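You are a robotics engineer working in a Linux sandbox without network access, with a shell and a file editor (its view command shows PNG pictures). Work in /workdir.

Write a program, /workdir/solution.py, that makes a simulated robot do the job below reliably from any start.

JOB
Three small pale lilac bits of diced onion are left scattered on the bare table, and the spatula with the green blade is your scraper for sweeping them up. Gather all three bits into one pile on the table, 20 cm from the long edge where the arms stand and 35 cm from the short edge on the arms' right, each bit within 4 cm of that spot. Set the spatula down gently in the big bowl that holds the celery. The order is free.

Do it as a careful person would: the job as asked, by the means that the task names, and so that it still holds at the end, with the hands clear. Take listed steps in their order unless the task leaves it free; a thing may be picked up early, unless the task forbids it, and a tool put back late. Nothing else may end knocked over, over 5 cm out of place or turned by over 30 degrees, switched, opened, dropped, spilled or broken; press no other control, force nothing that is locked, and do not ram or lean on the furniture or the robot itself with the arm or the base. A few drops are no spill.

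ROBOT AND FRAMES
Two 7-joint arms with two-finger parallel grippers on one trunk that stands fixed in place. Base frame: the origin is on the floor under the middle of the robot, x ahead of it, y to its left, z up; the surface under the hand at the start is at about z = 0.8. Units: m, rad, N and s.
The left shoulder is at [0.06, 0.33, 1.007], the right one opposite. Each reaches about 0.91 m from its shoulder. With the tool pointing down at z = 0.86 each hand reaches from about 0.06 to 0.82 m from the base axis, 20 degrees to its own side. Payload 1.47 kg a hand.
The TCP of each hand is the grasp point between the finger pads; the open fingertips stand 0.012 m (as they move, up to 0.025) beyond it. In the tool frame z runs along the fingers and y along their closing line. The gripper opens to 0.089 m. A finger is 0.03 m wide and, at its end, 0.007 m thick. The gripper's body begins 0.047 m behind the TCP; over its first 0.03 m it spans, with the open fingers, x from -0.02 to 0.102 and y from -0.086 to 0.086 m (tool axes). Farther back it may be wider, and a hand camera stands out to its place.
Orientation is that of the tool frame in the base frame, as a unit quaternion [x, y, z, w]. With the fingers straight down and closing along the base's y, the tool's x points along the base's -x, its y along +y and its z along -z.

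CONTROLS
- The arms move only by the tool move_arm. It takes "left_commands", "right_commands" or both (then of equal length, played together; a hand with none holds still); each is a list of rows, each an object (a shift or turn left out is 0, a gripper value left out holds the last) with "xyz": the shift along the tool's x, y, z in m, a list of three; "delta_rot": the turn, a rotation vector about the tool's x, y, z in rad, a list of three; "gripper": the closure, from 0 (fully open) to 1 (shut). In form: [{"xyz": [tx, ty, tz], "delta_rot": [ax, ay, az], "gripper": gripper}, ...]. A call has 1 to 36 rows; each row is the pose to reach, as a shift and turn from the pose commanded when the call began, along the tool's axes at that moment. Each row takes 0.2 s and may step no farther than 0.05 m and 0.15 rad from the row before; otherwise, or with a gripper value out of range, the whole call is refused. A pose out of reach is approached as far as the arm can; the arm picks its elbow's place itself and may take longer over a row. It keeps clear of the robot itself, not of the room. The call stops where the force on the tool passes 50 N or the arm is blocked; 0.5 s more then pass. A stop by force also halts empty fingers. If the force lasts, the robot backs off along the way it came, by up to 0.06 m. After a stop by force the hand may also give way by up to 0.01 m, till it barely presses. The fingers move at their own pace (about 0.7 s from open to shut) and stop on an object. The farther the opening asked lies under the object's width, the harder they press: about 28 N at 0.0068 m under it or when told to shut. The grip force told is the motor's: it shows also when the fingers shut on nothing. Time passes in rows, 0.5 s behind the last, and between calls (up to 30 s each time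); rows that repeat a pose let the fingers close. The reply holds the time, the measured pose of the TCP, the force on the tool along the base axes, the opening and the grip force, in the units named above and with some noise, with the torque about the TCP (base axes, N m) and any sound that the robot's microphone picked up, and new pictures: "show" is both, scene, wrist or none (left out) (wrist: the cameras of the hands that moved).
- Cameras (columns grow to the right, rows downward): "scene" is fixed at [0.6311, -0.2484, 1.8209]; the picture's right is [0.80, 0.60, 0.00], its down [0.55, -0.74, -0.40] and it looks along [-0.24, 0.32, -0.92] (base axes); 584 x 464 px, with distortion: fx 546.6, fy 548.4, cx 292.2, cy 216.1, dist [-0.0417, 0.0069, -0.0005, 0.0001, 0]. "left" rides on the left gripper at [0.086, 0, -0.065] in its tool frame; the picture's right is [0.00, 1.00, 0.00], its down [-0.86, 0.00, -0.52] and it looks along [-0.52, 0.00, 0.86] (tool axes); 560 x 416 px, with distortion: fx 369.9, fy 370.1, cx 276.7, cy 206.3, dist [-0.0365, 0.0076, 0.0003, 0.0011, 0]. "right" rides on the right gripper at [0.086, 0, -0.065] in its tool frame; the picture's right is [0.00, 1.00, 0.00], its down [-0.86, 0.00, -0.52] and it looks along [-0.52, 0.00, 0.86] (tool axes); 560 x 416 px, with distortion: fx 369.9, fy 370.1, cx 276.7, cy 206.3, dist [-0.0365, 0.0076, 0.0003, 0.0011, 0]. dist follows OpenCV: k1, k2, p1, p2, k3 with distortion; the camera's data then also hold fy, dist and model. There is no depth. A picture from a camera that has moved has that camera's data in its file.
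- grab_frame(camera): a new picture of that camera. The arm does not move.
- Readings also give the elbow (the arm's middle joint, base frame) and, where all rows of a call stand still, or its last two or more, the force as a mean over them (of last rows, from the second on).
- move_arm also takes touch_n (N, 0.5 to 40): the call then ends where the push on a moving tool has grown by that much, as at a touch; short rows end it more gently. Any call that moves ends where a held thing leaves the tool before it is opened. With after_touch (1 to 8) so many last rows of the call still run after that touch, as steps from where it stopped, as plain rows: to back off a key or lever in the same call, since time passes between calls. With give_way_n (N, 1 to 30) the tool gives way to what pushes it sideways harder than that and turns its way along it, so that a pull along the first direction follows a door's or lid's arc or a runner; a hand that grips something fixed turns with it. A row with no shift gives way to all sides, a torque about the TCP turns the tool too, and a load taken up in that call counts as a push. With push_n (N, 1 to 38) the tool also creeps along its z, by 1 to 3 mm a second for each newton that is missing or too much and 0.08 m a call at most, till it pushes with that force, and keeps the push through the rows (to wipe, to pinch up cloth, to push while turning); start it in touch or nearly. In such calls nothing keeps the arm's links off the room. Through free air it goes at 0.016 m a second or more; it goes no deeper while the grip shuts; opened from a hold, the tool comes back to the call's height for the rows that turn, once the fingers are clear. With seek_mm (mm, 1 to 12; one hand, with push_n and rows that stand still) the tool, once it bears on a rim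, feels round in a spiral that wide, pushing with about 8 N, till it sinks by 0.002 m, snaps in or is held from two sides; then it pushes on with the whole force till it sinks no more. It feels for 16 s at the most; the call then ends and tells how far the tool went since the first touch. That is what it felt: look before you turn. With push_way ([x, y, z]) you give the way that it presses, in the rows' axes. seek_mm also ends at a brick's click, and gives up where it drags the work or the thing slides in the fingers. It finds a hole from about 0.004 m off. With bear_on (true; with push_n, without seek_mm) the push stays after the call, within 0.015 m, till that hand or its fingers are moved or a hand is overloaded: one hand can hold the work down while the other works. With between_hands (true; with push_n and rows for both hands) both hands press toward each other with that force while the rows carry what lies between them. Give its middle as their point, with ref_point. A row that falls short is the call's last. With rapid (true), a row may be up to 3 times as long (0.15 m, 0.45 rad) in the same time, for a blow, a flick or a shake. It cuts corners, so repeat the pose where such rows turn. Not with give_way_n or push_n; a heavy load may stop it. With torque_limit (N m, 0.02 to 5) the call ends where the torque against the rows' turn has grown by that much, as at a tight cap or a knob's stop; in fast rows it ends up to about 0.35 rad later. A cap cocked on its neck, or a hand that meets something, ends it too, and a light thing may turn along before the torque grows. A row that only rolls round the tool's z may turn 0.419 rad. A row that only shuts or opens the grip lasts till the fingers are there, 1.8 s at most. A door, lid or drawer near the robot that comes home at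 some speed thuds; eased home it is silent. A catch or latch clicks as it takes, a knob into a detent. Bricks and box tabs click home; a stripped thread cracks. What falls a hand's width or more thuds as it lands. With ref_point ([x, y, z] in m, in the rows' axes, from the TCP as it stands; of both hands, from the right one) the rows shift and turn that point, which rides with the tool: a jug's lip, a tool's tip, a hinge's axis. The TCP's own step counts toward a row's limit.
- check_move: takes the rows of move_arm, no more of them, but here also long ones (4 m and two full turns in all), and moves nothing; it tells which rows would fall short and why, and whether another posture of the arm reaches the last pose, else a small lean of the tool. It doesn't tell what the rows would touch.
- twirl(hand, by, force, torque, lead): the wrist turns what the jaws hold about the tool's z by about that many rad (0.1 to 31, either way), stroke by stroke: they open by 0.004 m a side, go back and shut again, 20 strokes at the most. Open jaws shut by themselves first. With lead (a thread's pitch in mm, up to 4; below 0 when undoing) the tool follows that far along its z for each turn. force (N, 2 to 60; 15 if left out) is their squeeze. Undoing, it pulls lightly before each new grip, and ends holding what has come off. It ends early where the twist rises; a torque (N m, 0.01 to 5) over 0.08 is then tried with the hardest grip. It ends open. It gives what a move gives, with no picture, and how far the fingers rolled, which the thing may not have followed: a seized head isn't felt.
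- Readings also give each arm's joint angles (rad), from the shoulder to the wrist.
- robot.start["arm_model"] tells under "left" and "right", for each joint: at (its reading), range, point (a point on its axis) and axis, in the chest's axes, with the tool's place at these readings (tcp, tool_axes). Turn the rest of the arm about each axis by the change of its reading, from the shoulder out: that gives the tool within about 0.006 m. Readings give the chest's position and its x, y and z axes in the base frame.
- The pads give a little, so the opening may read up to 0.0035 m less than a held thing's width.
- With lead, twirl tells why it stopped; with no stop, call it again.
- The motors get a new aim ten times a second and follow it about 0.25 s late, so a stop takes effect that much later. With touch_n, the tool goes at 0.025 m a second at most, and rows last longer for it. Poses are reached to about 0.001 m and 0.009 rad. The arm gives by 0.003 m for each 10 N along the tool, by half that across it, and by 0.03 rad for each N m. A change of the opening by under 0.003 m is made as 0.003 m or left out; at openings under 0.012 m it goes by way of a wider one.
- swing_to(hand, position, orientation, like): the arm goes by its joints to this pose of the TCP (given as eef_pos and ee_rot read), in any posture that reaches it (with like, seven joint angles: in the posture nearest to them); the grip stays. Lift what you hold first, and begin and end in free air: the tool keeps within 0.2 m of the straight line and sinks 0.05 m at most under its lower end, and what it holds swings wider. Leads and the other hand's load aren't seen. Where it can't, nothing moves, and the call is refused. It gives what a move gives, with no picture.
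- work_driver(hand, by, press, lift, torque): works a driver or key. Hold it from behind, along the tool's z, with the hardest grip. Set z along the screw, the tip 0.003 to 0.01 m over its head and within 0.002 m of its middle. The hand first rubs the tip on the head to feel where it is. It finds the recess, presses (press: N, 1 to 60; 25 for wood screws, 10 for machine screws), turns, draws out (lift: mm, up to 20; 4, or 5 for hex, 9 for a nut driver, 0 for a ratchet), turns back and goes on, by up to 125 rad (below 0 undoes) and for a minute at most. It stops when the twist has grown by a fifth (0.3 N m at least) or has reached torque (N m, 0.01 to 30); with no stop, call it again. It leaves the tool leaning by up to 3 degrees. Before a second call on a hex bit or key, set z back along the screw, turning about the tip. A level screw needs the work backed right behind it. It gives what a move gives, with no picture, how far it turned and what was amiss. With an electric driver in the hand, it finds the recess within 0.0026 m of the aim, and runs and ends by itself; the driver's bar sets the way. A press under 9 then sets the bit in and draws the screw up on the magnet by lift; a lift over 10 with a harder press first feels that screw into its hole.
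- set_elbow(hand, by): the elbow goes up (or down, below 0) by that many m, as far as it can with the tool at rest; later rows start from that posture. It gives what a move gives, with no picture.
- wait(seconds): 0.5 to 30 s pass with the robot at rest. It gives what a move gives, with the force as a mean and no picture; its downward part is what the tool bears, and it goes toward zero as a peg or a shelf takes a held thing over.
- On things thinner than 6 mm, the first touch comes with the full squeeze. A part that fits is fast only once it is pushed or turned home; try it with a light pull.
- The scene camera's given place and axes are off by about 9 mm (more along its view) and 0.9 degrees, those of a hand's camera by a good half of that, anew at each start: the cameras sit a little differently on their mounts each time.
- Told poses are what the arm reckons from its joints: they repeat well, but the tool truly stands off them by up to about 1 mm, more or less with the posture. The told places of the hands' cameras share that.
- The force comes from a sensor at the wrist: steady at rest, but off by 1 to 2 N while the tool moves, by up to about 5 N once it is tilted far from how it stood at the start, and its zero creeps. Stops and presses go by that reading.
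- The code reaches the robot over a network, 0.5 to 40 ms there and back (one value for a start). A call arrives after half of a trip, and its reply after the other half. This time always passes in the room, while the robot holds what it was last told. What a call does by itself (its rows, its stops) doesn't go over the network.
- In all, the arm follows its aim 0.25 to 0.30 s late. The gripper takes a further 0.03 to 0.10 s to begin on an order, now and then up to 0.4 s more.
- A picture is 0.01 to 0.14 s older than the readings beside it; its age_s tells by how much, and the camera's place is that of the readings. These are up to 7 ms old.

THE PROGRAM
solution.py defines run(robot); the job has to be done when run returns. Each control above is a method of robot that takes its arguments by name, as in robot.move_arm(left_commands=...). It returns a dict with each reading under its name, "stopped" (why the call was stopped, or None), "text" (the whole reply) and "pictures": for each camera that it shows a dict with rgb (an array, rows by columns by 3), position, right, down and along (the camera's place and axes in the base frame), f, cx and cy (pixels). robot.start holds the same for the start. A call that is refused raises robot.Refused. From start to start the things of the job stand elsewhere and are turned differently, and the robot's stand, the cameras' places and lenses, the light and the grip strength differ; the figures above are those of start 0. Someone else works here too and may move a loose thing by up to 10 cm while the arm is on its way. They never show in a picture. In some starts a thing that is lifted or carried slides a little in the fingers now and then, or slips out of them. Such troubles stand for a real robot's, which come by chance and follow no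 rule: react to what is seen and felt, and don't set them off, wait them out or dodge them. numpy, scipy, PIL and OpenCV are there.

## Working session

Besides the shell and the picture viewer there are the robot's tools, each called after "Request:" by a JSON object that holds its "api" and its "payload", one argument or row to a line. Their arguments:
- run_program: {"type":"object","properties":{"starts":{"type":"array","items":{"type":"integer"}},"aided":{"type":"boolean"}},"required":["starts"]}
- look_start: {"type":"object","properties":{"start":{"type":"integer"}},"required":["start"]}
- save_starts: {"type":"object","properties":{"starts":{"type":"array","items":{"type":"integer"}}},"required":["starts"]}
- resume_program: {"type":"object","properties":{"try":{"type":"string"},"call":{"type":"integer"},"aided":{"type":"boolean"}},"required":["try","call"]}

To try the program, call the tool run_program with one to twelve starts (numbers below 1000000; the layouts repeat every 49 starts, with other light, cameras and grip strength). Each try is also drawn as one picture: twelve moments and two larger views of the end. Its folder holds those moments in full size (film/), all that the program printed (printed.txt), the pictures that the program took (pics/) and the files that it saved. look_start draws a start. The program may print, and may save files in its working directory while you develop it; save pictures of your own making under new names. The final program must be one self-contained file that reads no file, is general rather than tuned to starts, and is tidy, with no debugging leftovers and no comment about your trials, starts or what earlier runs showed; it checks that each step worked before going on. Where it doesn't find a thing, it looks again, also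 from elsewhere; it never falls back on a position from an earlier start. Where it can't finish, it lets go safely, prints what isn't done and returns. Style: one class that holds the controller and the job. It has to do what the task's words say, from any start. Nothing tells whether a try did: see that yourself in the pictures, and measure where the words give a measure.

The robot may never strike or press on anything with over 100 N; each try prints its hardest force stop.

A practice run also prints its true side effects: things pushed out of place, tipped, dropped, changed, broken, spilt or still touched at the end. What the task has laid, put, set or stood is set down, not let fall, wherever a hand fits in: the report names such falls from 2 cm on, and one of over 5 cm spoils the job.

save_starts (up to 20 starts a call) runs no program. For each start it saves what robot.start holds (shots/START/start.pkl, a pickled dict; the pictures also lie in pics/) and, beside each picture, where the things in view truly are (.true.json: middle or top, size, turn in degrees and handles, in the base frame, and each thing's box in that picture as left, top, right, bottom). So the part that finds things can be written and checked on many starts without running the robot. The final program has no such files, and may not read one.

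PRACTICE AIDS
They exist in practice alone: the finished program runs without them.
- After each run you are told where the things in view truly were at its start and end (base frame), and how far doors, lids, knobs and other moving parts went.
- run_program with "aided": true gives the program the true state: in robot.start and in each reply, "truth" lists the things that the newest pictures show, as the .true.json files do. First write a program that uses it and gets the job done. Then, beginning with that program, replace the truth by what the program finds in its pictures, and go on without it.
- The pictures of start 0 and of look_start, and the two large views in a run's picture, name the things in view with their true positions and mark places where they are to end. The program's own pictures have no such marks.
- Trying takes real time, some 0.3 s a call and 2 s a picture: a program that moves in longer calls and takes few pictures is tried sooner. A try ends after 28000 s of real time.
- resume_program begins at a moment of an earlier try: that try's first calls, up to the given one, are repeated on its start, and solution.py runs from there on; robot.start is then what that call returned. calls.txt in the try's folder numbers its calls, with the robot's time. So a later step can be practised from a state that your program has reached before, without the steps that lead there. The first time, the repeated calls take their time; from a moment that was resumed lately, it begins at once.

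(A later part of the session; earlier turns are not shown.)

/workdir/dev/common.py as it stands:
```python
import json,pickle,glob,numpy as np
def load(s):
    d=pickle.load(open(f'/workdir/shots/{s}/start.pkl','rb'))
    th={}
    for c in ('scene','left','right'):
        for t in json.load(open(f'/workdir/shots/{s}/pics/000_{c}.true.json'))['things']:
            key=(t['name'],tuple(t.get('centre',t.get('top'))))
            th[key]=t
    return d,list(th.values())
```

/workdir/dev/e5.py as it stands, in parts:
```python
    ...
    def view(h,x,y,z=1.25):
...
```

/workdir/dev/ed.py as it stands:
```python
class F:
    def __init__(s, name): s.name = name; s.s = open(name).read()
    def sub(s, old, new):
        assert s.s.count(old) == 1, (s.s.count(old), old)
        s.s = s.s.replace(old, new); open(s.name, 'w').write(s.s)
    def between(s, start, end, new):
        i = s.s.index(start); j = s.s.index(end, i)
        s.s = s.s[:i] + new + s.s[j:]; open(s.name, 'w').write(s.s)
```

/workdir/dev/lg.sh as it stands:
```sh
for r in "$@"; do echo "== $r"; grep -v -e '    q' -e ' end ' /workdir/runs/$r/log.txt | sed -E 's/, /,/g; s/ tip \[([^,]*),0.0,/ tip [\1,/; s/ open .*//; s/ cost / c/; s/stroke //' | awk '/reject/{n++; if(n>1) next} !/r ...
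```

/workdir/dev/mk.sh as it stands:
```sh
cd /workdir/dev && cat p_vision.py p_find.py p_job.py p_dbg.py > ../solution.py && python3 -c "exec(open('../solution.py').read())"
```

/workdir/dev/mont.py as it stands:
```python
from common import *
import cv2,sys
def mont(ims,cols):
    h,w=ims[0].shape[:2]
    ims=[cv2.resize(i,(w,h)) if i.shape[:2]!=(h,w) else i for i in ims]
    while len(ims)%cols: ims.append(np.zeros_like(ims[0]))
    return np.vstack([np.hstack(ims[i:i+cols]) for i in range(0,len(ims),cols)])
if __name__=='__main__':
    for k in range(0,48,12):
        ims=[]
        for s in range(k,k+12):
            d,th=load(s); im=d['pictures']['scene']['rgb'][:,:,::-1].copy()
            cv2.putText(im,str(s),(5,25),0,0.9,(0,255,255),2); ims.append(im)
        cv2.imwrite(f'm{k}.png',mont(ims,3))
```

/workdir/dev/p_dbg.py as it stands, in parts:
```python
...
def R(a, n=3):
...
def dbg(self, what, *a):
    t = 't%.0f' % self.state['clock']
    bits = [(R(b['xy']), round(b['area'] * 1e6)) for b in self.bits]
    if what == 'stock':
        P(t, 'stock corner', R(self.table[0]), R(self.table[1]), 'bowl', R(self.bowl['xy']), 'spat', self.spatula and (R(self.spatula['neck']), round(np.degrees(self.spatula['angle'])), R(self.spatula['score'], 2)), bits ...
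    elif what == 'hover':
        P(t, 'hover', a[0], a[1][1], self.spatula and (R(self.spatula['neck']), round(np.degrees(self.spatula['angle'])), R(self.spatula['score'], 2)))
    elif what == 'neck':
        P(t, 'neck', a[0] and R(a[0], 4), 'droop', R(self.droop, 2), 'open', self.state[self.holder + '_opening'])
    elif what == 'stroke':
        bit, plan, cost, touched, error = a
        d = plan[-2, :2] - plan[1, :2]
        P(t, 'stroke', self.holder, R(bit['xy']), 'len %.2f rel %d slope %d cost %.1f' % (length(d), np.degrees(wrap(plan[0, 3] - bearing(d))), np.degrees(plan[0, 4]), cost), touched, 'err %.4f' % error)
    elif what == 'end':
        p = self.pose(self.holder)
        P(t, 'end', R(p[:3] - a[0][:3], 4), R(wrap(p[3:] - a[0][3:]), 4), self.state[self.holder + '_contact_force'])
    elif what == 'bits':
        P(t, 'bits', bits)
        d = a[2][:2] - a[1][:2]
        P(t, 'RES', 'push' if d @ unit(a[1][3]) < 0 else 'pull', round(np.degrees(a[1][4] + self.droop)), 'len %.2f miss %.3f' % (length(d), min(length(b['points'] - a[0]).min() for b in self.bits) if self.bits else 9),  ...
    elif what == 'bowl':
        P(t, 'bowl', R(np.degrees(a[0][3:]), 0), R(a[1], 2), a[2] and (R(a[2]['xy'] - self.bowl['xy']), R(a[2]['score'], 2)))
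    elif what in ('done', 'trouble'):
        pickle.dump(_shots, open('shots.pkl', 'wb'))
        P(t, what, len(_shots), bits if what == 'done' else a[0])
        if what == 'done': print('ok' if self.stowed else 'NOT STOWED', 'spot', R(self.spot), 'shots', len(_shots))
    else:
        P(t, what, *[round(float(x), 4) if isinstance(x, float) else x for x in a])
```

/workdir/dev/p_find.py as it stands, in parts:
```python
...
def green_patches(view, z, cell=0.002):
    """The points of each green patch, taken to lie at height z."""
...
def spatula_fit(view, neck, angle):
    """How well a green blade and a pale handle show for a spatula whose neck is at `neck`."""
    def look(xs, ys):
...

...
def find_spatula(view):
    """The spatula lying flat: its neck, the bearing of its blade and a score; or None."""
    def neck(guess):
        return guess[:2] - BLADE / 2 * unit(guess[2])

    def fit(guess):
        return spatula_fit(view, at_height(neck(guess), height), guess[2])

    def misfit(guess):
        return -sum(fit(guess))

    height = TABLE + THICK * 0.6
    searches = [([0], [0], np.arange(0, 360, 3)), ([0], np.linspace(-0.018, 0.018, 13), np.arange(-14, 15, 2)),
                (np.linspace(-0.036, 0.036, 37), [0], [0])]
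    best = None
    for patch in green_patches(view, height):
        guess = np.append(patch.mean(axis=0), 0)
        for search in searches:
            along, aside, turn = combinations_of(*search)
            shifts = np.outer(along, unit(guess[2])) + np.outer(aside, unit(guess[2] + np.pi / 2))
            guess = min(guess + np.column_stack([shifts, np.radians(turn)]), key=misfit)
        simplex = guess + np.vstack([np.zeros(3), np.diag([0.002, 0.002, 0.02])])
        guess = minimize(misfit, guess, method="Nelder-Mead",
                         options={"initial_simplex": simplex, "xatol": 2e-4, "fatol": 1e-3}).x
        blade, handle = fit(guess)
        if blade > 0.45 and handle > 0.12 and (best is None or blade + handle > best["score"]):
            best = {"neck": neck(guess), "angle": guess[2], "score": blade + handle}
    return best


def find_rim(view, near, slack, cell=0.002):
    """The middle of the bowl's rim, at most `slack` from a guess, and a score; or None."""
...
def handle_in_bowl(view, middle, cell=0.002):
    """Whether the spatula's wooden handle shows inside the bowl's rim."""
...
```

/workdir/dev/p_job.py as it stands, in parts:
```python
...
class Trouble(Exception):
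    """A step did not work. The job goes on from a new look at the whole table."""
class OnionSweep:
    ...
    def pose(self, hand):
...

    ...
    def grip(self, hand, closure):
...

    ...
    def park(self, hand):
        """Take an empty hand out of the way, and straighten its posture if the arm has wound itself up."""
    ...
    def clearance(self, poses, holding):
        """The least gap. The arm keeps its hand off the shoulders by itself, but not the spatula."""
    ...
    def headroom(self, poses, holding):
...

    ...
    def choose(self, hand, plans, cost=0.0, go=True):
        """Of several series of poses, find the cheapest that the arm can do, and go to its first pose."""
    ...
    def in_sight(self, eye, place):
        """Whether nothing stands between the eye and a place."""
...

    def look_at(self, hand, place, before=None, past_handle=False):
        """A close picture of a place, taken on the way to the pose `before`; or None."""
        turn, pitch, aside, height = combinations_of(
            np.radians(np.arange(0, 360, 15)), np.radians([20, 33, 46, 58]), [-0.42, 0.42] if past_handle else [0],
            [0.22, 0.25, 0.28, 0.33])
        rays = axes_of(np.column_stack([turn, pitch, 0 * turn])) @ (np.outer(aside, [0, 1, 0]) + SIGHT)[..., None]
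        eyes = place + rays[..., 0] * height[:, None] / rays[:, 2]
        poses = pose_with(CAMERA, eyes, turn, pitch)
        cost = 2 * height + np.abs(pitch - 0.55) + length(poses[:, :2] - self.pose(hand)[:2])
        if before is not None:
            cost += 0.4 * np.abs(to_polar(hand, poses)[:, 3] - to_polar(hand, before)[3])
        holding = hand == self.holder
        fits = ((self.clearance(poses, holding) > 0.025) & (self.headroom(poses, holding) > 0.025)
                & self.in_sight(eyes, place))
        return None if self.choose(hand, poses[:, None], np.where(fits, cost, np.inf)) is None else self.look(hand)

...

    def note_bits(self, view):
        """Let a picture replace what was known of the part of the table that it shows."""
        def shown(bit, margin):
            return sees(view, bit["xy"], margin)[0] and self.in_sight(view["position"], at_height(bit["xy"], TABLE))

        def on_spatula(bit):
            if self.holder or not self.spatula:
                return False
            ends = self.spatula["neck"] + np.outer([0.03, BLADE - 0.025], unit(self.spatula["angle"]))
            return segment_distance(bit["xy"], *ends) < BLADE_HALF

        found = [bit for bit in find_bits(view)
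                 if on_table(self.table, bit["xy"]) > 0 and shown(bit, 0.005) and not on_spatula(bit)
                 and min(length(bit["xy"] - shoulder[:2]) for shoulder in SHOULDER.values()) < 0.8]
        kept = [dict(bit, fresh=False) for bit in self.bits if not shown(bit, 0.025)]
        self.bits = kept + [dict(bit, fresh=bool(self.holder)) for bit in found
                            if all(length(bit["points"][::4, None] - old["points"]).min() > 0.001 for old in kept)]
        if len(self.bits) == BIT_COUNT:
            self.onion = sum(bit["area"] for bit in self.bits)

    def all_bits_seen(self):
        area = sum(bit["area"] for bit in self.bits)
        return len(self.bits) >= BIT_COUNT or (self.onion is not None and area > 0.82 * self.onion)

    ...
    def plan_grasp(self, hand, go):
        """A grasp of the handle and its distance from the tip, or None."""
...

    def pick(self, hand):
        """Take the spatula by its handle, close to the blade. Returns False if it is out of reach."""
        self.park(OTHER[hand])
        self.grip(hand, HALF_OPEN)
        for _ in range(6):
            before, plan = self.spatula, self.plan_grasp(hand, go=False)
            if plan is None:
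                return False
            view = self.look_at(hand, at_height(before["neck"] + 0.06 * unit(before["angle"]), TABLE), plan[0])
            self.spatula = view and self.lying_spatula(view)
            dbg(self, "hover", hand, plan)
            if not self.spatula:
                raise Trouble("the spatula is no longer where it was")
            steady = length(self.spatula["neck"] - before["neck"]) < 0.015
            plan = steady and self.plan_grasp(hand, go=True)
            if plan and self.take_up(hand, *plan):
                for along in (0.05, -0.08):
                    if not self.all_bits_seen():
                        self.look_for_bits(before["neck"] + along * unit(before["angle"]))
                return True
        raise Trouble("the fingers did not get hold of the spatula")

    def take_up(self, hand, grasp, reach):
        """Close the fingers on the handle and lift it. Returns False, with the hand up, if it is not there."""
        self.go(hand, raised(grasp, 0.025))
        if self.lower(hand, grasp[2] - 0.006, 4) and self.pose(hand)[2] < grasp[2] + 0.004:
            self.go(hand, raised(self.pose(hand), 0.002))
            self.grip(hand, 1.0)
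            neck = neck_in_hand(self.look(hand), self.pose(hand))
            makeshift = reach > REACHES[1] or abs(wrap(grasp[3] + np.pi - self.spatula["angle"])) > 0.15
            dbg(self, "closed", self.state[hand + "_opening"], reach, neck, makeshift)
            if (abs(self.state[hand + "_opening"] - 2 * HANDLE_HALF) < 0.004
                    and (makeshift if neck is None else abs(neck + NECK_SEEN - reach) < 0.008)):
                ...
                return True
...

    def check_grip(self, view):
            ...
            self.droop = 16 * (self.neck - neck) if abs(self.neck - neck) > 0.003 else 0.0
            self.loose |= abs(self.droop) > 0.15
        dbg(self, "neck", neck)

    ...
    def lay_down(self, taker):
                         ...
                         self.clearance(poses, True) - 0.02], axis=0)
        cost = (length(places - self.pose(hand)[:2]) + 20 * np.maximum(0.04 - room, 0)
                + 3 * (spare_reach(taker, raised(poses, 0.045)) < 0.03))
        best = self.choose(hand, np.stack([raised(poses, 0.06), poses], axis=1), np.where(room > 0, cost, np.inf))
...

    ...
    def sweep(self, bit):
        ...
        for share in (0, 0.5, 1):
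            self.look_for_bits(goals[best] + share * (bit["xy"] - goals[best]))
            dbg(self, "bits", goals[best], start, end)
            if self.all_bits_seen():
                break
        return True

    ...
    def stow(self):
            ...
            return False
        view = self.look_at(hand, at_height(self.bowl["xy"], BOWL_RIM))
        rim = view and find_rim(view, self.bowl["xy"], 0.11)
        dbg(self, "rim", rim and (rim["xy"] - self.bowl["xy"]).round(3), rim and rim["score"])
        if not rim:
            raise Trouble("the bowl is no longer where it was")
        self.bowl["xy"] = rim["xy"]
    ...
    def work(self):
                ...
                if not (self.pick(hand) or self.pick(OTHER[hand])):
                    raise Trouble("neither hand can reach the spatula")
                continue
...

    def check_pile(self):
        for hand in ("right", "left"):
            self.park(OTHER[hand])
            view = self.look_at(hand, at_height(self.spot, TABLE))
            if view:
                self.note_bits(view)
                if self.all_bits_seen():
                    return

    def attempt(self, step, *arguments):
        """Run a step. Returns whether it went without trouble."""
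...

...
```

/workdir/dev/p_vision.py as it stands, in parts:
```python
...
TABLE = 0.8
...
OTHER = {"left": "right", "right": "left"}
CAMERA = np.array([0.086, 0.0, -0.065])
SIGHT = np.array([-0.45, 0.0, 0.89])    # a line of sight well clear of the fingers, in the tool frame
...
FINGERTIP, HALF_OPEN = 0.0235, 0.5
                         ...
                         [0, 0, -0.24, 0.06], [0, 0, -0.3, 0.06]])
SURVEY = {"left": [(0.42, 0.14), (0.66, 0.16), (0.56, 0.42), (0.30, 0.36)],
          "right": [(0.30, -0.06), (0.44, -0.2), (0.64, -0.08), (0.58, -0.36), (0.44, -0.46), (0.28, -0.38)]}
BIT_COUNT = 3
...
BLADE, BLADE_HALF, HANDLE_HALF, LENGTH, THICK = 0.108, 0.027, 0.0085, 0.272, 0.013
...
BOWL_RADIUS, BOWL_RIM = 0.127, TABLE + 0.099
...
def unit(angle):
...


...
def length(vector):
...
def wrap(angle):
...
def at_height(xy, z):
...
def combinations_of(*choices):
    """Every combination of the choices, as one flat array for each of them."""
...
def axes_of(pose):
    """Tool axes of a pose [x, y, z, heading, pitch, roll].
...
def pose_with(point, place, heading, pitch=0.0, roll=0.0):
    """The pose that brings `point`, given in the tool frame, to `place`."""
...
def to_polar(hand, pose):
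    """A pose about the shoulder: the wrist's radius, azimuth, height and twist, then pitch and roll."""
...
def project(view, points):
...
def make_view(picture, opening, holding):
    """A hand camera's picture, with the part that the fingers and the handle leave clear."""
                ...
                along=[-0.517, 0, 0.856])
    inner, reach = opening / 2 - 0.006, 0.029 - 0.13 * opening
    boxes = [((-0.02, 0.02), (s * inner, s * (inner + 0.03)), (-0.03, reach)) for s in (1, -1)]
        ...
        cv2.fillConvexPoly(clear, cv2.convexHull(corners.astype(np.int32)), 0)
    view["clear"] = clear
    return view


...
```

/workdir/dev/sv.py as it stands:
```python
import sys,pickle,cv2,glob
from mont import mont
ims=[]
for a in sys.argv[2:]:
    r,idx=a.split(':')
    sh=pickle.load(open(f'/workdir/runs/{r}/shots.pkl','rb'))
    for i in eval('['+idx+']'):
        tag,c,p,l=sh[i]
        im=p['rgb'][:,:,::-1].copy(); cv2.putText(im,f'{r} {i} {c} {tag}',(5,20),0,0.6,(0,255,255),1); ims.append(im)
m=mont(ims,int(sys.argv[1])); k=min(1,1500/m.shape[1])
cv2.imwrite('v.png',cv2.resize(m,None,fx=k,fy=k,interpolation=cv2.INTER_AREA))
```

View /workdir/dev/v.png

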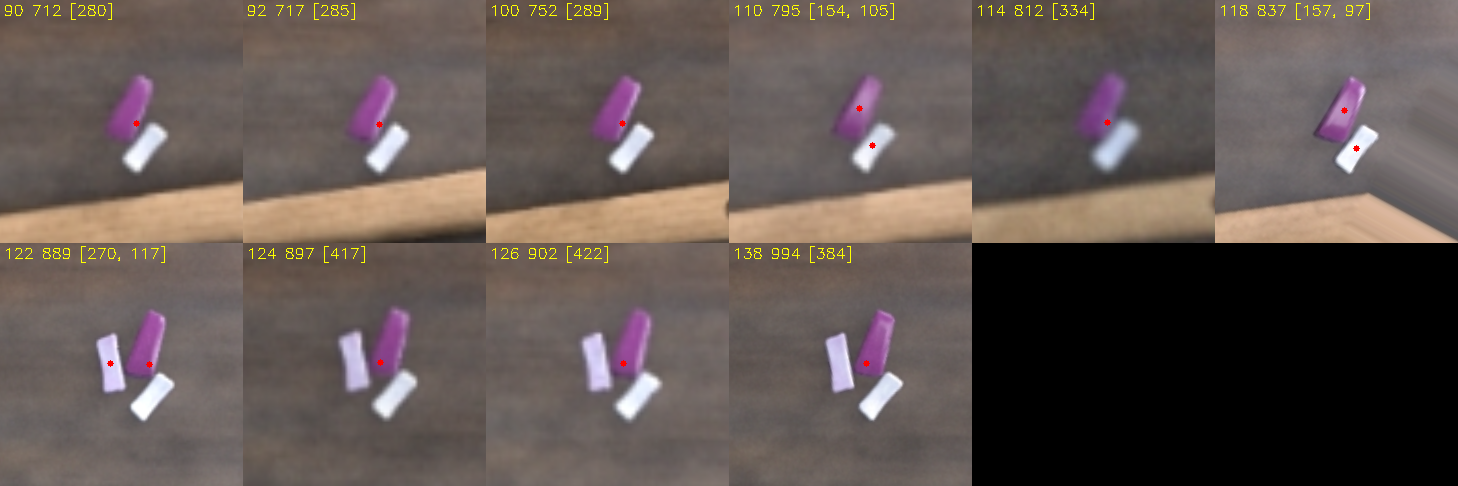

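```bash
cd /workdir/dev && python3 - <<'EOF'
from ed import F
f = F('p_job.py')
f.sub('''        if len(self.bits) == BIT_COUNT:
''', '''        if self.onion is None and len(self.bits) == BIT_COUNT:
''')
f.sub('area > 0.82 * self.onion', 'area > 0.8 * self.onion')
d = F('p_dbg.py')
d.sub("> 1100:", "> 1600:")
d.sub("'shots', len(_shots))", "'shots', len(_shots), 'share %.2f' % (sum(b['area'] for b in self.bits) / (self.onion or 1)), 'far %.3f' % max(length(b['points'] - self.spot).max() for b in self.bits))")
EOF
sh mk.sh
```

```text
(no output)
```

Request:
{"api": "run_program", "payload": {
  "starts": [72,73,74,75,76,77,79,81,82,83,84,85]
}}

```text
start 72: the program ran to its end; ended at 788 s after 575 calls; force stops 0; side effects: none; picture: runs/022_start72/film.png
truly, at the start (base frame, m): silicone spatula middle [0.468, 0.418, 0.806], turned 3.0 degrees; onion piece middle [0.377, 0.073, 0.801], turned 131.0 degrees; plank table top [0.72, 0.46, 0.8], turned -90.0 degrees; onion piece middle [0.441, -0.262, 0.801], turned 122.0 degrees; onion piece middle [0.35, -0.235, 0.802], turned -61.0 degrees; enamel bowl middle [0.721, 0.156, 0.849], turned -90.0 degrees
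truly, at the end (base frame, m): silicone spatula middle [0.777, 0.148, 0.874], turned 173.0 degrees; plank table top [0.72, 0.46, 0.8], turned -90.0 degrees; onion piece middle [0.368, -0.119, 0.801], turned 114.0 degrees; onion piece middle [0.356, -0.116, 0.802], turned -56.0 degrees; enamel bowl middle [0.721, 0.156, 0.849], turned -90.0 degrees
Trouble: the spatula is no longer where it was
Trouble: the spatula is no longer where it was
Trouble: the spatula is no longer where it was
Trouble: the spatula is no longer where it was
Trouble: the spatula is no longer where it was
Trouble: the spatula is no longer where it was
Trouble: the spatula slipped out of the fingers
Trouble: neither hand can reach the spatula
ok spot [0.364, -0.106] shots 118 share 0.91 far 0.023

start 73: the program ran to its end; ended at 534 s after 375 calls; force stops 0; side effects: none; picture: runs/022_start73/film.png
truly, at the start (base frame, m): silicone spatula middle [0.352, 0.374, 0.806], turned -7.0 degrees; onion piece middle [0.327, 0.133, 0.801], turned -77.0 degrees; plank table top [0.72, 0.41, 0.8], turned -90.0 degrees; onion piece middle [0.439, -0.091, 0.801], turned -6.0 degrees; onion piece middle [0.623, -0.073, 0.802], turned -113.0 degrees; enamel bowl middle [0.721, 0.105, 0.849], turned -90.0 degrees
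truly, at the end (base frame, m): silicone spatula middle [0.771, 0.103, 0.871], turned -179.0 degrees; plank table top [0.72, 0.41, 0.8], turned -90.0 degrees; onion piece middle [0.365, -0.165, 0.802], turned -116.0 degrees; enamel bowl middle [0.721, 0.105, 0.849], turned -90.0 degrees
Trouble: the spatula is no longer where it was
Trouble: the spatula slipped out of the fingers
Trouble: the spatula slipped out of the fingers
ok spot [0.362, -0.157] shots 68 share 0.92 far 0.023

start 74: the program ran to its end; ended at 217 s after 132 calls; force stops 0; side effects: none; picture: runs/022_start74/film.png
truly, at the start (base frame, m): silicone spatula middle [0.476, 0.206, 0.806], turned 25.0 degrees; onion piece middle [0.536, -0.115, 0.801], turned 95.0 degrees; plank table top [0.77, 0.46, 0.8], turned -90.0 degrees; onion piece middle [0.45, -0.277, 0.801], turned -70.0 degrees; onion piece middle [0.654, -0.303, 0.802], turned 63.0 degrees; enamel bowl middle [0.771, 0.155, 0.849], turned -90.0 degrees
truly, at the end (base frame, m): silicone spatula middle [0.741, 0.194, 0.867], turned -42.0 degrees; onion piece middle [0.413, -0.107, 0.801], turned 77.0 degrees; plank table top [0.77, 0.46, 0.8], turned -90.0 degrees; onion piece middle [0.404, -0.113, 0.801], turned -50.0 degrees; onion piece middle [0.412, -0.126, 0.802], turned 82.0 degrees; enamel bowl middle [0.771, 0.155, 0.849], turned -90.0 degrees
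ok spot [0.413, -0.106] shots 23 share 0.94 far 0.030

start 75: the program ran to its end; ended at 307 s after 195 calls; force stops 0; side effects: none; picture: runs/022_start75/film.png
truly, at the start (base frame, m): silicone spatula middle [0.401, 0.233, 0.806], turned 25.0 degrees; plank table top [0.72, 0.41, 0.8], turned -90.0 degrees; onion piece middle [0.266, -0.477, 0.801], turned 105.0 degrees; onion piece middle [0.316, -0.025, 0.802], turned -79.0 degrees; enamel bowl middle [0.721, 0.105, 0.849], turned -90.0 degrees
truly, at the end (base frame, m): silicone spatula middle [0.67, 0.122, 0.87], turned -17.0 degrees; plank table top [0.72, 0.41, 0.8], turned -90.0 degrees; onion piece middle [0.37, -0.15, 0.802], turned -141.0 degrees; enamel bowl middle [0.721, 0.105, 0.849], turned -90.0 degrees; wooden spoon middle [0.3, 0.9, 0.808], turned -90.0 degrees
Trouble: the spatula slipped out of the fingers
ok spot [0.362, -0.157] shots 35 share 0.95 far 0.022

start 76: the program ran to its end; ended at 206 s after 137 calls; force stops 0; side effects: none; picture: runs/022_start76/film.png
truly, at the start (base frame, m): silicone spatula middle [0.471, 0.303, 0.806], turned 144.0 degrees; onion piece middle [0.466, 0.018, 0.801], turned 103.0 degrees; plank table top [0.77, 0.51, 0.8], turned -90.0 degrees; onion piece middle [0.578, -0.049, 0.801], turned -47.0 degrees; onion piece middle [0.607, -0.008, 0.802], turned -101.0 degrees; enamel bowl middle [0.771, 0.205, 0.849], turned -90.0 degrees
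truly, at the end (base frame, m): silicone spatula middle [0.824, 0.203, 0.872], turned -179.0 degrees; plank table top [0.77, 0.51, 0.8], turned -90.0 degrees; onion piece middle [0.417, -0.056, 0.801], turned -53.0 degrees; onion piece middle [0.425, -0.056, 0.802], turned -47.0 degrees; enamel bowl middle [0.771, 0.205, 0.849], turned -90.0 degrees
ok spot [0.415, -0.055] shots 23 share 0.93 far 0.019

start 77: the program ran to its end; ended at 246 s after 156 calls; force stops 0; side effects: none; picture: runs/022_start77/film.png
truly, at the start (base frame, m): silicone spatula middle [0.419, 0.122, 0.806], turned 64.0 degrees; onion piece middle [0.298, 0.162, 0.801], turned -17.0 degrees; plank table top [0.72, 0.46, 0.8], turned -90.0 degrees; onion piece middle [0.379, -0.415, 0.801], turned -24.0 degrees; onion piece middle [0.465, -0.171, 0.802], turned -71.0 degrees; enamel bowl middle [0.721, 0.155, 0.849], turned -90.0 degrees; celery stick middle [0.67, 0.155, 0.808], turned -92.0 degrees
truly, at the end (base frame, m): silicone spatula middle [0.682, 0.186, 0.868], turned -32.0 degrees; onion piece middle [0.374, -0.092, 0.801], turned 2.0 degrees; plank table top [0.72, 0.46, 0.8], turned -90.0 degrees; onion piece middle [0.36, -0.105, 0.802], turned -88.0 degrees; enamel bowl middle [0.721, 0.155, 0.849], turned -90.0 degrees
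ok spot [0.364, -0.108] shots 26 share 0.95 far 0.027

start 79: the program ran to its end; ended at 246 s after 149 calls; force stops 0; side effects: none; picture: runs/022_start79/film.png
truly, at the start (base frame, m): silicone spatula middle [0.449, 0.265, 0.806], turned -143.0 degrees; onion piece middle [0.49, -0.046, 0.801], turned -38.0 degrees; plank table top [0.72, 0.46, 0.8], turned -90.0 degrees; onion piece middle [0.565, -0.318, 0.801], turned -12.0 degrees; onion piece middle [0.54, -0.016, 0.802], turned 107.0 degrees; enamel bowl middle [0.721, 0.155, 0.849], turned -90.0 degrees
truly, at the end (base frame, m): silicone spatula middle [0.677, 0.186, 0.87], turned -32.0 degrees; onion piece middle [0.359, -0.104, 0.801], turned -99.0 degrees; plank table top [0.72, 0.46, 0.8], turned -90.0 degrees; onion piece middle [0.367, -0.122, 0.801], turned -19.0 degrees; onion piece middle [0.348, -0.115, 0.802], turned -165.0 degrees; enamel bowl middle [0.721, 0.155, 0.849], turned -90.0 degrees
ok spot [0.362, -0.108] shots 24 share 0.98 far 0.025

start 81: the program ran to its end; ended at 269 s after 168 calls; force stops 0; side effects: none; picture: runs/022_start81/film.png
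truly, at the start (base frame, m): silicone spatula middle [0.29, 0.213, 0.806], turned 89.0 degrees; onion piece middle [0.516, 0.021, 0.801], turned -23.0 degrees; plank table top [0.72, 0.51, 0.8], turned -90.0 degrees; onion piece middle [0.47, -0.205, 0.801], turned -37.0 degrees; onion piece middle [0.546, 0.029, 0.802], turned 153.0 degrees; enamel bowl middle [0.721, 0.205, 0.849], turned -90.0 degrees
truly, at the end (base frame, m): silicone spatula middle [0.686, 0.245, 0.868], turned -34.0 degrees; onion piece middle [0.355, -0.06, 0.801], turned -27.0 degrees; plank table top [0.72, 0.51, 0.8], turned -90.0 degrees; onion piece middle [0.375, -0.053, 0.801], turned -50.0 degrees; onion piece middle [0.367, -0.054, 0.802], turned 132.0 degrees; enamel bowl middle [0.721, 0.205, 0.849], turned -90.0 degrees
ok spot [0.362, -0.057] shots 26 share 0.93 far 0.018

start 82: the program ran to its end; ended at 235 s after 140 calls; force stops 0; side effects: none; picture: runs/022_start82/film.png
truly, at the start (base frame, m): silicone spatula middle [0.319, 0.114, 0.806], turned 62.0 degrees; onion piece middle [0.207, 0.167, 0.801], turned 32.0 degrees; onion piece middle [0.551, -0.191, 0.801], turned 59.0 degrees; onion piece middle [0.591, 0.006, 0.802], turned 13.0 degrees; enamel bowl middle [0.721, 0.205, 0.849], turned -90.0 degrees
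truly, at the end (base frame, m): silicone spatula middle [0.69, 0.244, 0.867], turned -41.0 degrees; onion piece middle [0.352, -0.043, 0.801], turned 28.0 degrees; onion piece middle [0.361, -0.071, 0.801], turned 85.0 degrees; onion piece middle [0.365, -0.049, 0.802], turned 37.0 degrees; enamel bowl middle [0.721, 0.205, 0.849], turned -90.0 degrees
ok spot [0.363, -0.058] shots 23 share 1.02 far 0.023

start 83: the program ran to its end; ended at 303 s after 195 calls; force stops 0; side effects: none; picture: runs/022_start83/film.png
truly, at the start (base frame, m): silicone spatula middle [0.485, 0.237, 0.806], turned -69.0 degrees; plank table top [0.72, 0.41, 0.8], turned -90.0 degrees; onion piece middle [0.453, -0.312, 0.801], turned -81.0 degrees; onion piece middle [0.375, -0.04, 0.802], turned -3.0 degrees; enamel bowl middle [0.721, 0.105, 0.849], turned -90.0 degrees; celery stick middle [0.67, 0.105, 0.808], turned -92.0 degrees; celery stick middle [0.718, 0.117, 0.838], turned -92.0 degrees
truly, at the end (base frame, m): silicone spatula middle [0.678, 0.122, 0.866], turned -18.0 degrees; onion piece middle [0.378, -0.151, 0.802], turned 29.0 degrees; enamel bowl middle [0.721, 0.105, 0.849], turned -90.0 degrees
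Trouble: the spatula slipped out of the fingers
ok spot [0.362, -0.157] shots 35 share 0.90 far 0.029

start 84: the program ran to its end; ended at 391 s after 254 calls; force stops 0; side effects: none; picture: runs/022_start84/film.png
truly, at the start (base frame, m): silicone spatula middle [0.622, 0.323, 0.806], turned -143.0 degrees; onion piece middle [0.424, 0.03, 0.801], turned -157.0 degrees; plank table top [0.82, 0.36, 0.8], turned -90.0 degrees; onion piece middle [0.299, -0.408, 0.801], turned 96.0 degrees; onion piece middle [0.502, -0.087, 0.802], turned -134.0 degrees; enamel bowl middle [0.821, 0.055, 0.849], turned -90.0 degrees
truly, at the end (base frame, m): silicone spatula middle [0.777, 0.02, 0.87], turned 29.0 degrees; plank table top [0.82, 0.36, 0.8], turned -90.0 degrees; onion piece middle [0.476, -0.205, 0.802], turned -163.0 degrees; enamel bowl middle [0.821, 0.055, 0.849], turned -90.0 degrees
Trouble: the spatula slipped out of the fingers
ok spot [0.466, -0.206] shots 41 share 0.87 far 0.026

start 85: the program ran to its end; ended at 326 s after 187 calls; force stops 0; side effects: none; picture: runs/022_start85/film.png
truly, at the start (base frame, m): silicone spatula middle [0.41, 0.013, 0.806], turned 43.0 degrees; onion piece middle [0.313, -0.468, 0.801], turned -84.0 degrees; onion piece middle [0.712, -0.07, 0.802], turned -143.0 degrees; enamel bowl middle [0.721, 0.105, 0.849], turned -90.0 degrees
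truly, at the end (base frame, m): silicone spatula middle [0.777, 0.105, 0.873], turned -180.0 degrees; onion piece middle [0.371, -0.161, 0.802], turned -127.0 degrees; enamel bowl middle [0.721, 0.105, 0.849], turned -90.0 degrees
ok spot [0.362, -0.157] shots 27 share 0.95 far 0.019
```

```bash
cd /workdir/dev; sh lg.sh 022_start72 | grep -v -e RES | sed -E 's/stock corner [^ ]* [^ ]* bowl [^ ]*//' | cut -c1-175 | awk 'NR<7 || NR>16'; sh lg.sh 022_start73 | head -6 | cut -c1-150; python3 sv.py 3 022_start72:10,21 022_start73:10
```

```text
== 022_start72
t39  spat ([0.495,0.421],3,1.61) [([0.35,-0.234],188),([0.441,-0.261],137),([0.38,0.074],130)]
t55 hover left 0.133 ([0.495,0.42],2,1.56)
t66 closed 0.0163 0.133 0.021 False
  [t74 neck 0.0095]t74 reseat 0.184
  reject left [0.47,-1.54,0.12,1.01,0.58,0.0] row 16,17,18 (row 16: the arm would meet the other arm; short by 0.01 m and 0.07 rad; no clear posture reaches the last 
t258  spat ([0.256,-0.17],261,1.79) [([0.35,-0.234],186),([0.441,-0.261],141),([0.38,0.074],129)]
  reject left [0.51,-1.4,0.15,0.88,0.35,0.0] row 29,30 (row 29: the arm would meet the other arm; short by 0.022 m and 0.017 rad; no clear posture reaches the last po
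t271 hover left 0.133 None
t271 trouble 47 the spatula is no longer where it was
t288 elbow 0.2057 [-0.1,-0.3181,1.2581] [0.003,-0.74,0.251,2.211,0.651,1.55,-1.354]
t317  spat ([0.257,-0.169],261,1.79) [([0.35,-0.233],188),([0.441,-0.261],136),([0.38,0.074],128)]
  reject left [0.51,-1.4,0.15,0.88,0.35,0.0] row 29,30 (row 29: the arm would meet the other arm; short by 0.011 m and 0.017 rad; no clear posture reaches the last po
t330 elbow -0.2223 [0.069,0.2121,1.2799] [-1.295,-0.276,2.25,2.059,0.998,0.894,-1.745]
t330 hover left 0.133 None
t330 trouble 58 the spatula is no longer where it was
t336 swing left [-1.295,-0.276,2.25,2.059,0.998,0.894,-1.745] [-1.22,-0.353,-0.11,1.883,0.255,1.684,-1.803]
t372  spat ([0.257,-0.17],261,1.81) [([0.35,-0.233],184),([0.441,-0.261],137),([0.381,0.074],127)]
  reject left [0.51,-1.4,0.15,0.88,0.35,0.0] row 29,30 (row 29: the arm would meet the other arm; short by 0.016 m and 0.017 rad; no clear posture reaches the last po
t384 hover left 0.133 None
t384 trouble 69 the spatula is no longer where it was
t389 swing left [-0.942,-0.637,1.733,2.032,1.333,1.22,-1.887] [-1.213,-0.356,-0.119,1.885,0.25,1.684,-1.805]
t424  spat ([0.257,-0.17],261,1.81) [([0.349,-0.234],190),([0.44,-0.261],138),([0.38,0.075],127)]
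t438 hover left 0.133 ([0.257,-0.17],260,1.35)
t451 closed 0.0163 0.133 0.0195 False
t454 trouble 81 the spatula slipped out of the fingers
t472 elbow 0.2425 [-0.1009,-0.3081,1.2561] [-0.047,-0.745,0.279,2.206,0.67,1.567,-1.372]
t502  spat ([0.255,-0.158],248,1.84) [([0.35,-0.234],187),([0.441,-0.261],139),([0.38,0.074],128)]
  reject left [0.52,-1.46,0.15,1.19,0.35,0.0] row 29,30 (row 29: the arm would meet the other arm; short by 0.03 m and 0.035 rad; no clear posture reaches the last pos
t514 hover left 0.133 ([0.2,-0.249],52,0.79)
t525 trouble 92 neither hand can reach the spatula
t560  spat ([0.255,-0.157],248,1.84) [([0.35,-0.234],186),([0.441,-0.261],141),([0.38,0.074],125)]
  reject left [0.49,-1.6,0.12,1.34,0.58,0.0] row 28,29,30 (row 28: the arm would meet the other arm; short by 0.024 m and 0.035 rad; another posture of the arm reach
t574 hover left 0.133 ([0.257,-0.158],248,1.35)
t587 closed 0.0163 0.133 0.021 False
  [t590 neck 0.0195]t604 left [0.352,-0.235] len 0.15 rel -180 slope 42 c2.2 True err 0.0022
t625 left [0.442,-0.261] len 0.16 rel -180 slope 48 c3.2 True err 0.0020
t645 left [0.457,-0.119] len 0.11 rel 0 slope 31 c0.7 True err 0.0057
t660 left [0.418,-0.113] len 0.06 rel 0 slope 42 c0.5 True err 0.0109
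t661 reseat 0.0
t686 hover left 0.133 ([0.405,-0.217],340,1.66)
t698 closed 0.0163 0.133 0.0215 False
  [t701 neck 0.0225]t708 left [0.418,-0.113] len 0.07 rel 0 slope 42 c0.5 True err 0.0019
t720 elbow 0.2082 [-0.071,0.44,1.2501] [-2.513,0.785,2.909,2.95,0.522,0.773,-1.473]
t726 left [0.378,0.074] len 0.19 rel 0 slope 42 c0.5 True err 0.0055
  [t748 neck 0.014]t748 rim [0. 0.] 0.4656
t756 bowl [352.0,16.0,0.0] 0.01 None
t766 rest True 0.0032
t788 done 118 [([0.362,-0.113],413)]
== 022_start73
t38 stock corner [0.162,-0.507] -0.0 bowl [0.721,0.103] spat ([0.377,0.37],353,1.84) [([0.439,-0.091],132),([0.622,-0.074],181),([0.326,0.132],122)]
t54 hover left 0.133 ([0.377,0.37],353,1.61)
t65 closed 0.0 0.133 None False
t66 missed 0.0022
t70 hover left 0.133 None
```

View /workdir/dev/v.png

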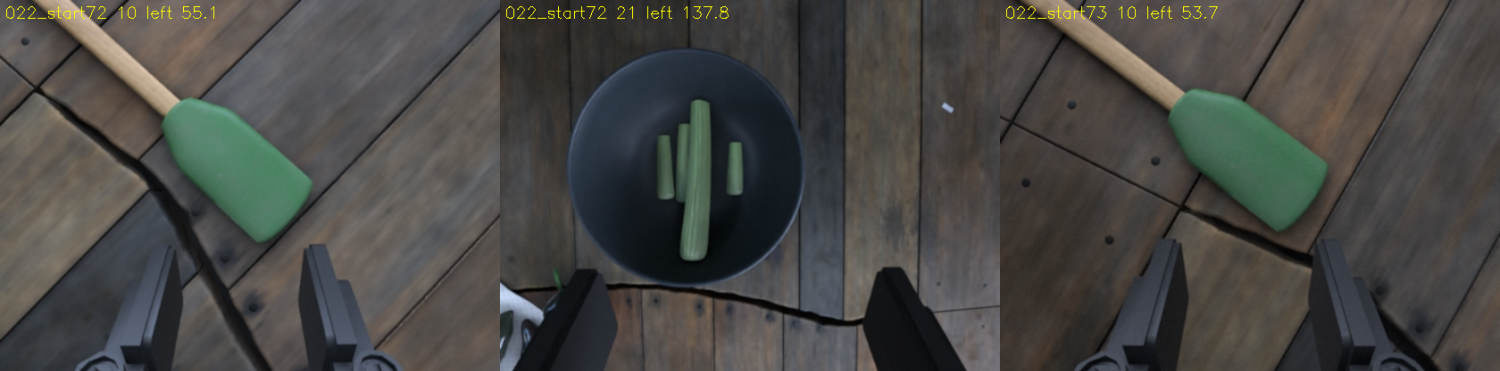

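```bash
cd /workdir/dev && python3 sv.py 3 022_start72:46,57,68,80,91 022_start73:12
```

```text
(no output)
```

View /workdir/dev/v.png

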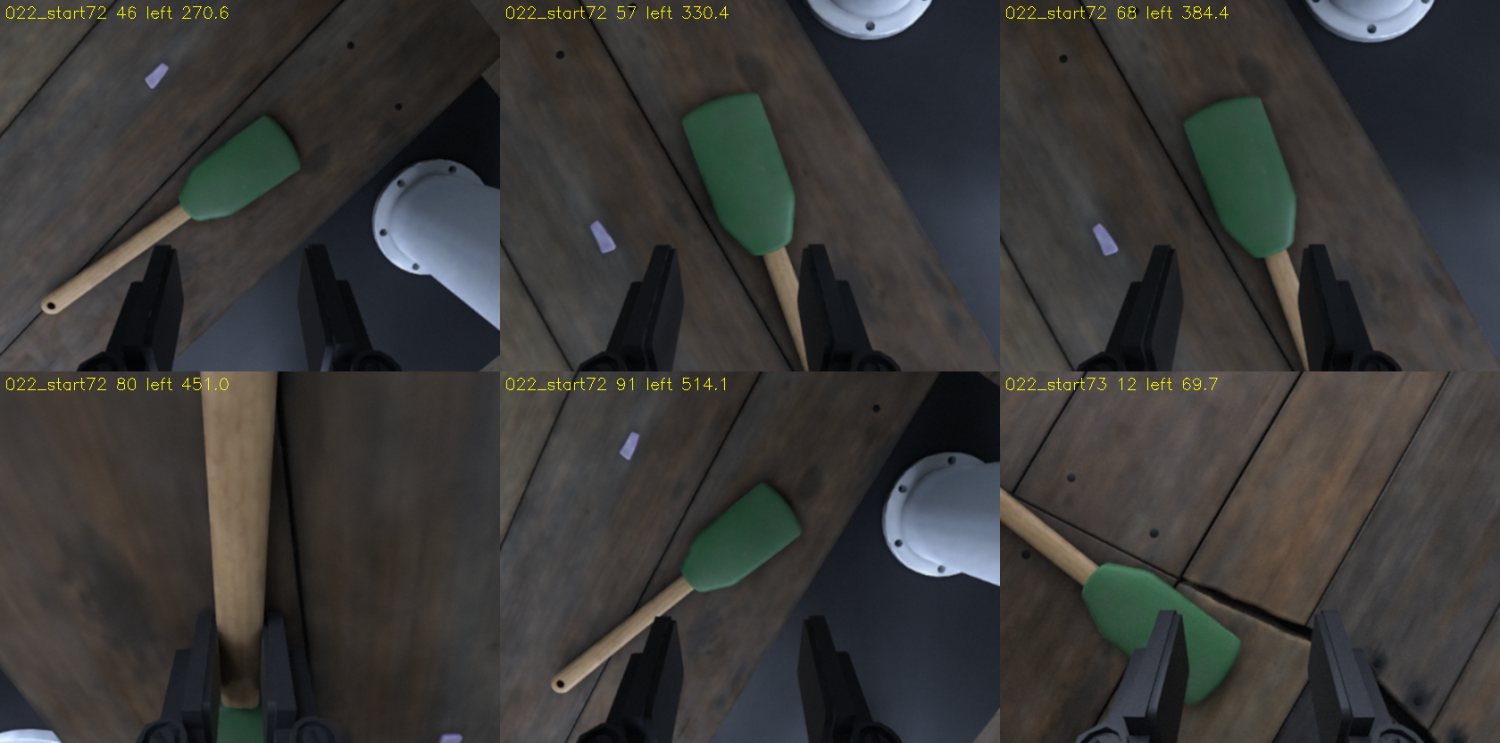

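```bash
cd /workdir/dev && cat > t13.py <<'EOF'
import pickle
from mont import mont
exec(open('p_vision.py').read()+open('p_find.py').read())
ims=[]
for r,i,nk,a in (('022_start72',46,(0.256,-0.17),261),('022_start72',57,(0.257,-0.17),261),('022_start72',91,(0.255,-0.158),248),('022_start73',12,None,353)):
    v=pickle.load(open(f'../runs/{r}/shots.pkl','rb'))[i][2]
    h=TABLE+THICK*0.6
    P=green_patches(v,h)
    print(r,i,[(p.mean(0).round(3),len(p)*4) for p in P],find_spatula(v), nk and spatula_fit(v,at_height(nk,h),np.radians(a)))
    im=v['rgb'][:,:,::-1].copy(); im[v['clear']==0,0]=160
    for p in P:
        u,w=project(v,at_height(p,h)); im[w.astype(int),u.astype(int)]=(0,0,255)
    ims.append(im)
m=mont(ims,4); cv2.imwrite('v.png',cv2.resize(m,None,fx=0.65,fy=0.65,interpolation=cv2.INTER_AREA))
EOF
python3 t13.py
```

```text
022_start72 46 [(array([ 0.247, -0.225]), 4948)] None (np.float32(0.8496933), np.float32(0.0))
022_start72 57 [(array([ 0.247, -0.225]), 5060)] None (np.float32(0.8009134), np.float32(0.0))
022_start72 91 [(array([ 0.234, -0.209]), 4976)] {'neck': array([ 0.19994312, -0.24936063]), 'angle': np.float64(0.9024685703026742), 'score': np.float32(0.7924854)} (np.float32(0.8039172), np.float32(0.0))
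022_start73 12 [(array([0.379, 0.292]), 728), (array([0.458, 0.288]), 708)] None None
```

View /workdir/dev/v.png

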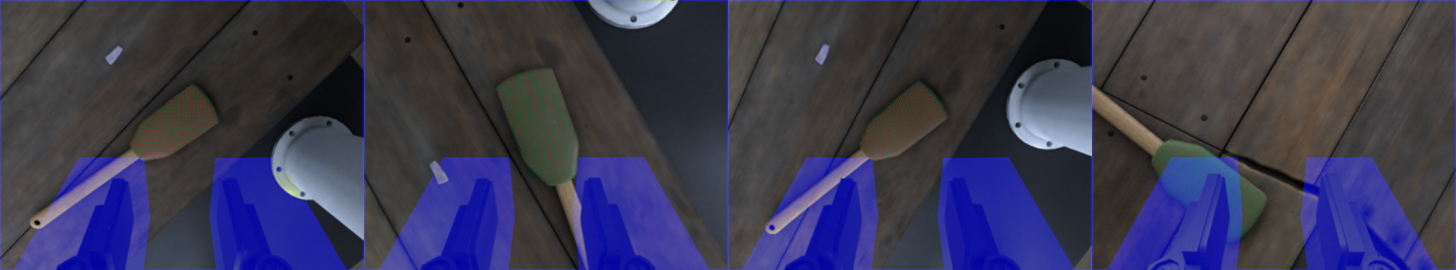

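```bash
cd /workdir/dev && python3 - <<'EOF'
from ed import F
v = F('p_vision.py')
v.between('    inner, reach = opening / 2 - 0.006', '    view["clear"] = clear', '''    inner, reach = opening / 2 - 0.005, 0.029 - 0.13 * opening
    parts = [[((-0.02, 0.02), (side * inner, side * (inner + 0.018)), (reach,)),
              ((-0.02, 0.02), (side * inner, side * (inner + 0.034)), (-0.03,))] for side in (1, -1)]
    if holding:
        parts += [[((-0.02, 0.12), (-0.016, 0.016), (0.012, 0.03))], [((-0.02, 0.02), (-0.06, 0.06), (-0.03, -0.005))]]
    clear = np.zeros(view["rgb"].shape[:2], np.uint8)
    clear[2:-2, 2:-2] = 1
    for boxes in parts:
        corners = np.array([corner for box in boxes for corner in itertools.product(*box)])
        cv2.fillConvexPoly(clear, cv2.convexHull(np.column_stack(project(tool, corners)).astype(np.int32)), 0)
''')
f = F('p_find.py')
f.sub('if blade > 0.45 and handle > 0.12 and (best is None or blade + handle > best["score"]):',
      'if blade > 0.45 and handle > 0.12 and blade + handle > (best["score"] if best else 0.95):')
j = F('p_job.py')
j.between('    def look_at(self', '    def note_bits(', '''    def look_at(self, hand, place, finder, before=None, looks=3):
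        """What the finder makes of a close picture of a place, taken from other sides while it finds nothing.

        The first picture is taken on the way to the pose `before`. The table is seen past a held handle.
        """
        holding = hand == self.holder
        turn, pitch, aside, height = combinations_of(
            np.radians(np.arange(0, 360, 15)), np.radians([20, 33, 46, 58]),
            [-0.42, 0.42] if holding and place[2] == TABLE else [0], [0.22, 0.25, 0.28, 0.33])
        rays = axes_of(np.column_stack([turn, pitch, 0 * turn])) @ (np.outer(aside, [0, 1, 0]) + SIGHT)[..., None]
        eyes = place + rays[..., 0] * height[:, None] / rays[:, 2]
        poses = pose_with(CAMERA, eyes, turn, pitch)
        cost = 2 * height + np.abs(pitch - 0.55) + length(poses[:, :2] - self.pose(hand)[:2])
        if before is not None:
            cost += 0.4 * np.abs(to_polar(hand, poses)[:, 3] - to_polar(hand, before)[3])
        fits = ((self.clearance(poses, holding) > 0.025) & (self.headroom(poses, holding) > 0.025)
                & self.in_sight(eyes, place))
        for _ in range(looks):
            best = self.choose(hand, poses[:, None], np.where(fits, cost, np.inf))
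            if best is None:
                break
            found = finder(self.look(hand))
            if found:
                return found
            cost += 3 * (np.abs(wrap(turn - turn[best])) < 0.9) - 4 * height
        return None

    def look_for_bits(self, xy, before=None):
        """Returns whether all bits are accounted for after a look at that place."""
        return self.look_at(self.holder, at_height(xy, TABLE), self.note_bits, before, looks=1)

''')
j.sub('''        """Let a picture replace what was known of the part of the table that it shows."""''',
      '''        """Let a picture replace what was known of the table that it shows. Returns whether no bit is missing."""''')
j.sub('''            self.onion = sum(bit["area"] for bit in self.bits)
''', '''            self.onion = sum(bit["area"] for bit in self.bits)
        return self.all_bits_seen()
''')
j.between('    def pick(self, hand):', '    def take_up(', '''    def pick(self, hand):
        """Take the spatula by its handle, close to the blade. Returns whether that worked."""
        self.park(OTHER[hand])
        self.grip(hand, HALF_OPEN)
        for _ in range(5):
            neck, ahead = self.spatula["neck"], unit(self.spatula["angle"])
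            plan = self.plan_grasp(hand, go=False)
            found = plan and self.look_at(hand, at_height(neck + 0.06 * ahead, TABLE), self.lying_spatula, plan[0])
            dbg(self, "hover", hand, plan, found)
            if not found:
                return False
            self.spatula = found
            plan = length(found["neck"] - neck) < 0.015 and self.plan_grasp(hand, go=True)
            if plan and self.take_up(hand, *plan):
                for along in (0.05, -0.08):
                    if not self.all_bits_seen():
                        self.look_for_bits(neck + along * ahead)
                return True
        return False

''')
j.sub('raise Trouble("neither hand can reach the spatula")', 'raise Trouble("neither hand got hold of the spatula")')
j.sub('''            self.look_for_bits(goals[best] + share * (bit["xy"] - goals[best]))
            dbg(self, "bits", goals[best], start, end)
            if self.all_bits_seen():
                break
''', '''            if self.look_for_bits(goals[best] + share * (bit["xy"] - goals[best])):
                break
        dbg(self, "bits", goals[best], start, end)
''')
j.sub('''        view = self.look_at(hand, at_height(self.bowl["xy"], BOWL_RIM))
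        rim = view and find_rim(view, self.bowl["xy"], 0.11)
''', '''        rim = self.look_at(hand, at_height(self.bowl["xy"], BOWL_RIM), lambda view: find_rim(view, self.bowl["xy"], 0.11))
''')
j.sub('''        view = self.look_at(hand, at_height(self.bowl["xy"], BOWL_RIM))
        self.stowed = bool(view) and handle_in_bowl(view, self.bowl["xy"])
        if not self.stowed:
            raise Trouble("the spatula does not show in the bowl")
''', '''        if not self.look_at(hand, at_height(rim["xy"], BOWL_RIM), lambda view: handle_in_bowl(view, rim["xy"])):
            raise Trouble("the spatula does not show in the bowl")
        self.stowed = True
''')
j.between('    def check_pile(self):', '    def attempt(', '''    def check_pile(self):
        self.bits = []
        for hand in ("right", "left"):
            self.park(OTHER[hand])
            if self.look_at(hand, at_height(self.spot, TABLE), self.note_bits, looks=2):
                return

''')
j.sub('''        cost = (length(places - self.pose(hand)[:2]) + 20 * np.maximum(0.04 - room, 0)
''', '''        cost = (3 * length(places - BETWEEN_HANDS) + 20 * np.maximum(0.04 - room, 0)
''')
j.sub('abs(self.droop) > 0.15', 'abs(self.droop) > 0.18')
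v.sub('''SURVEY = {''', '''BETWEEN_HANDS = np.array([0.42, 0.05])
SURVEY = {''')
d = F('p_dbg.py')
d.sub("""P(t, 'hover', a[0], a[1][1], self.spatula and (R(self.spatula['neck']), round(np.degrees(self.spatula['angle'])), R(self.spatula['score'], 2)))""",
      """P(t, 'hover', a[0], a[1] and a[1][1], a[2] and (R(a[2]['neck']), round(np.degrees(a[2]['angle'])), R(a[2]['score'], 2)))""")
EOF
sh mk.sh; cat > t14.py <<'EOF'
import pickle
from mont import mont
exec(open('p_vision.py').read()+open('p_find.py').read())
ims=[]
for r,i,op,h in (('022_start72',46,0.0445,0),('022_start72',57,0.0445,0),('022_start73',12,0.0445,0),('022_start73',1,0.0887,0),('021_start21',1,0.0887,0),('021_start21',7,0.0887,0),('021_start21',14,0.0163,1),('021_start18',14,0.0163,1)):
    v=pickle.load(open(f'../runs/{r}/shots.pkl','rb'))[i][2]
    v=make_view(v,op,h)
    if op==0.0445: print(find_spatula(v))
    im=v['rgb'][:,:,::-1].copy(); im[v['clear']==0,0]=160
    ims.append(im)
m=mont(ims,4); cv2.imwrite('v.png',cv2.resize(m,None,fx=0.6,fy=0.6,interpolation=cv2.INTER_AREA))
EOF
python3 t14.py
```

```text
None
None
{'neck': array([0.36340448, 0.28653564]), 'angle': np.float64(6.161979991487191), 'score': np.float32(1.0032954)}
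```

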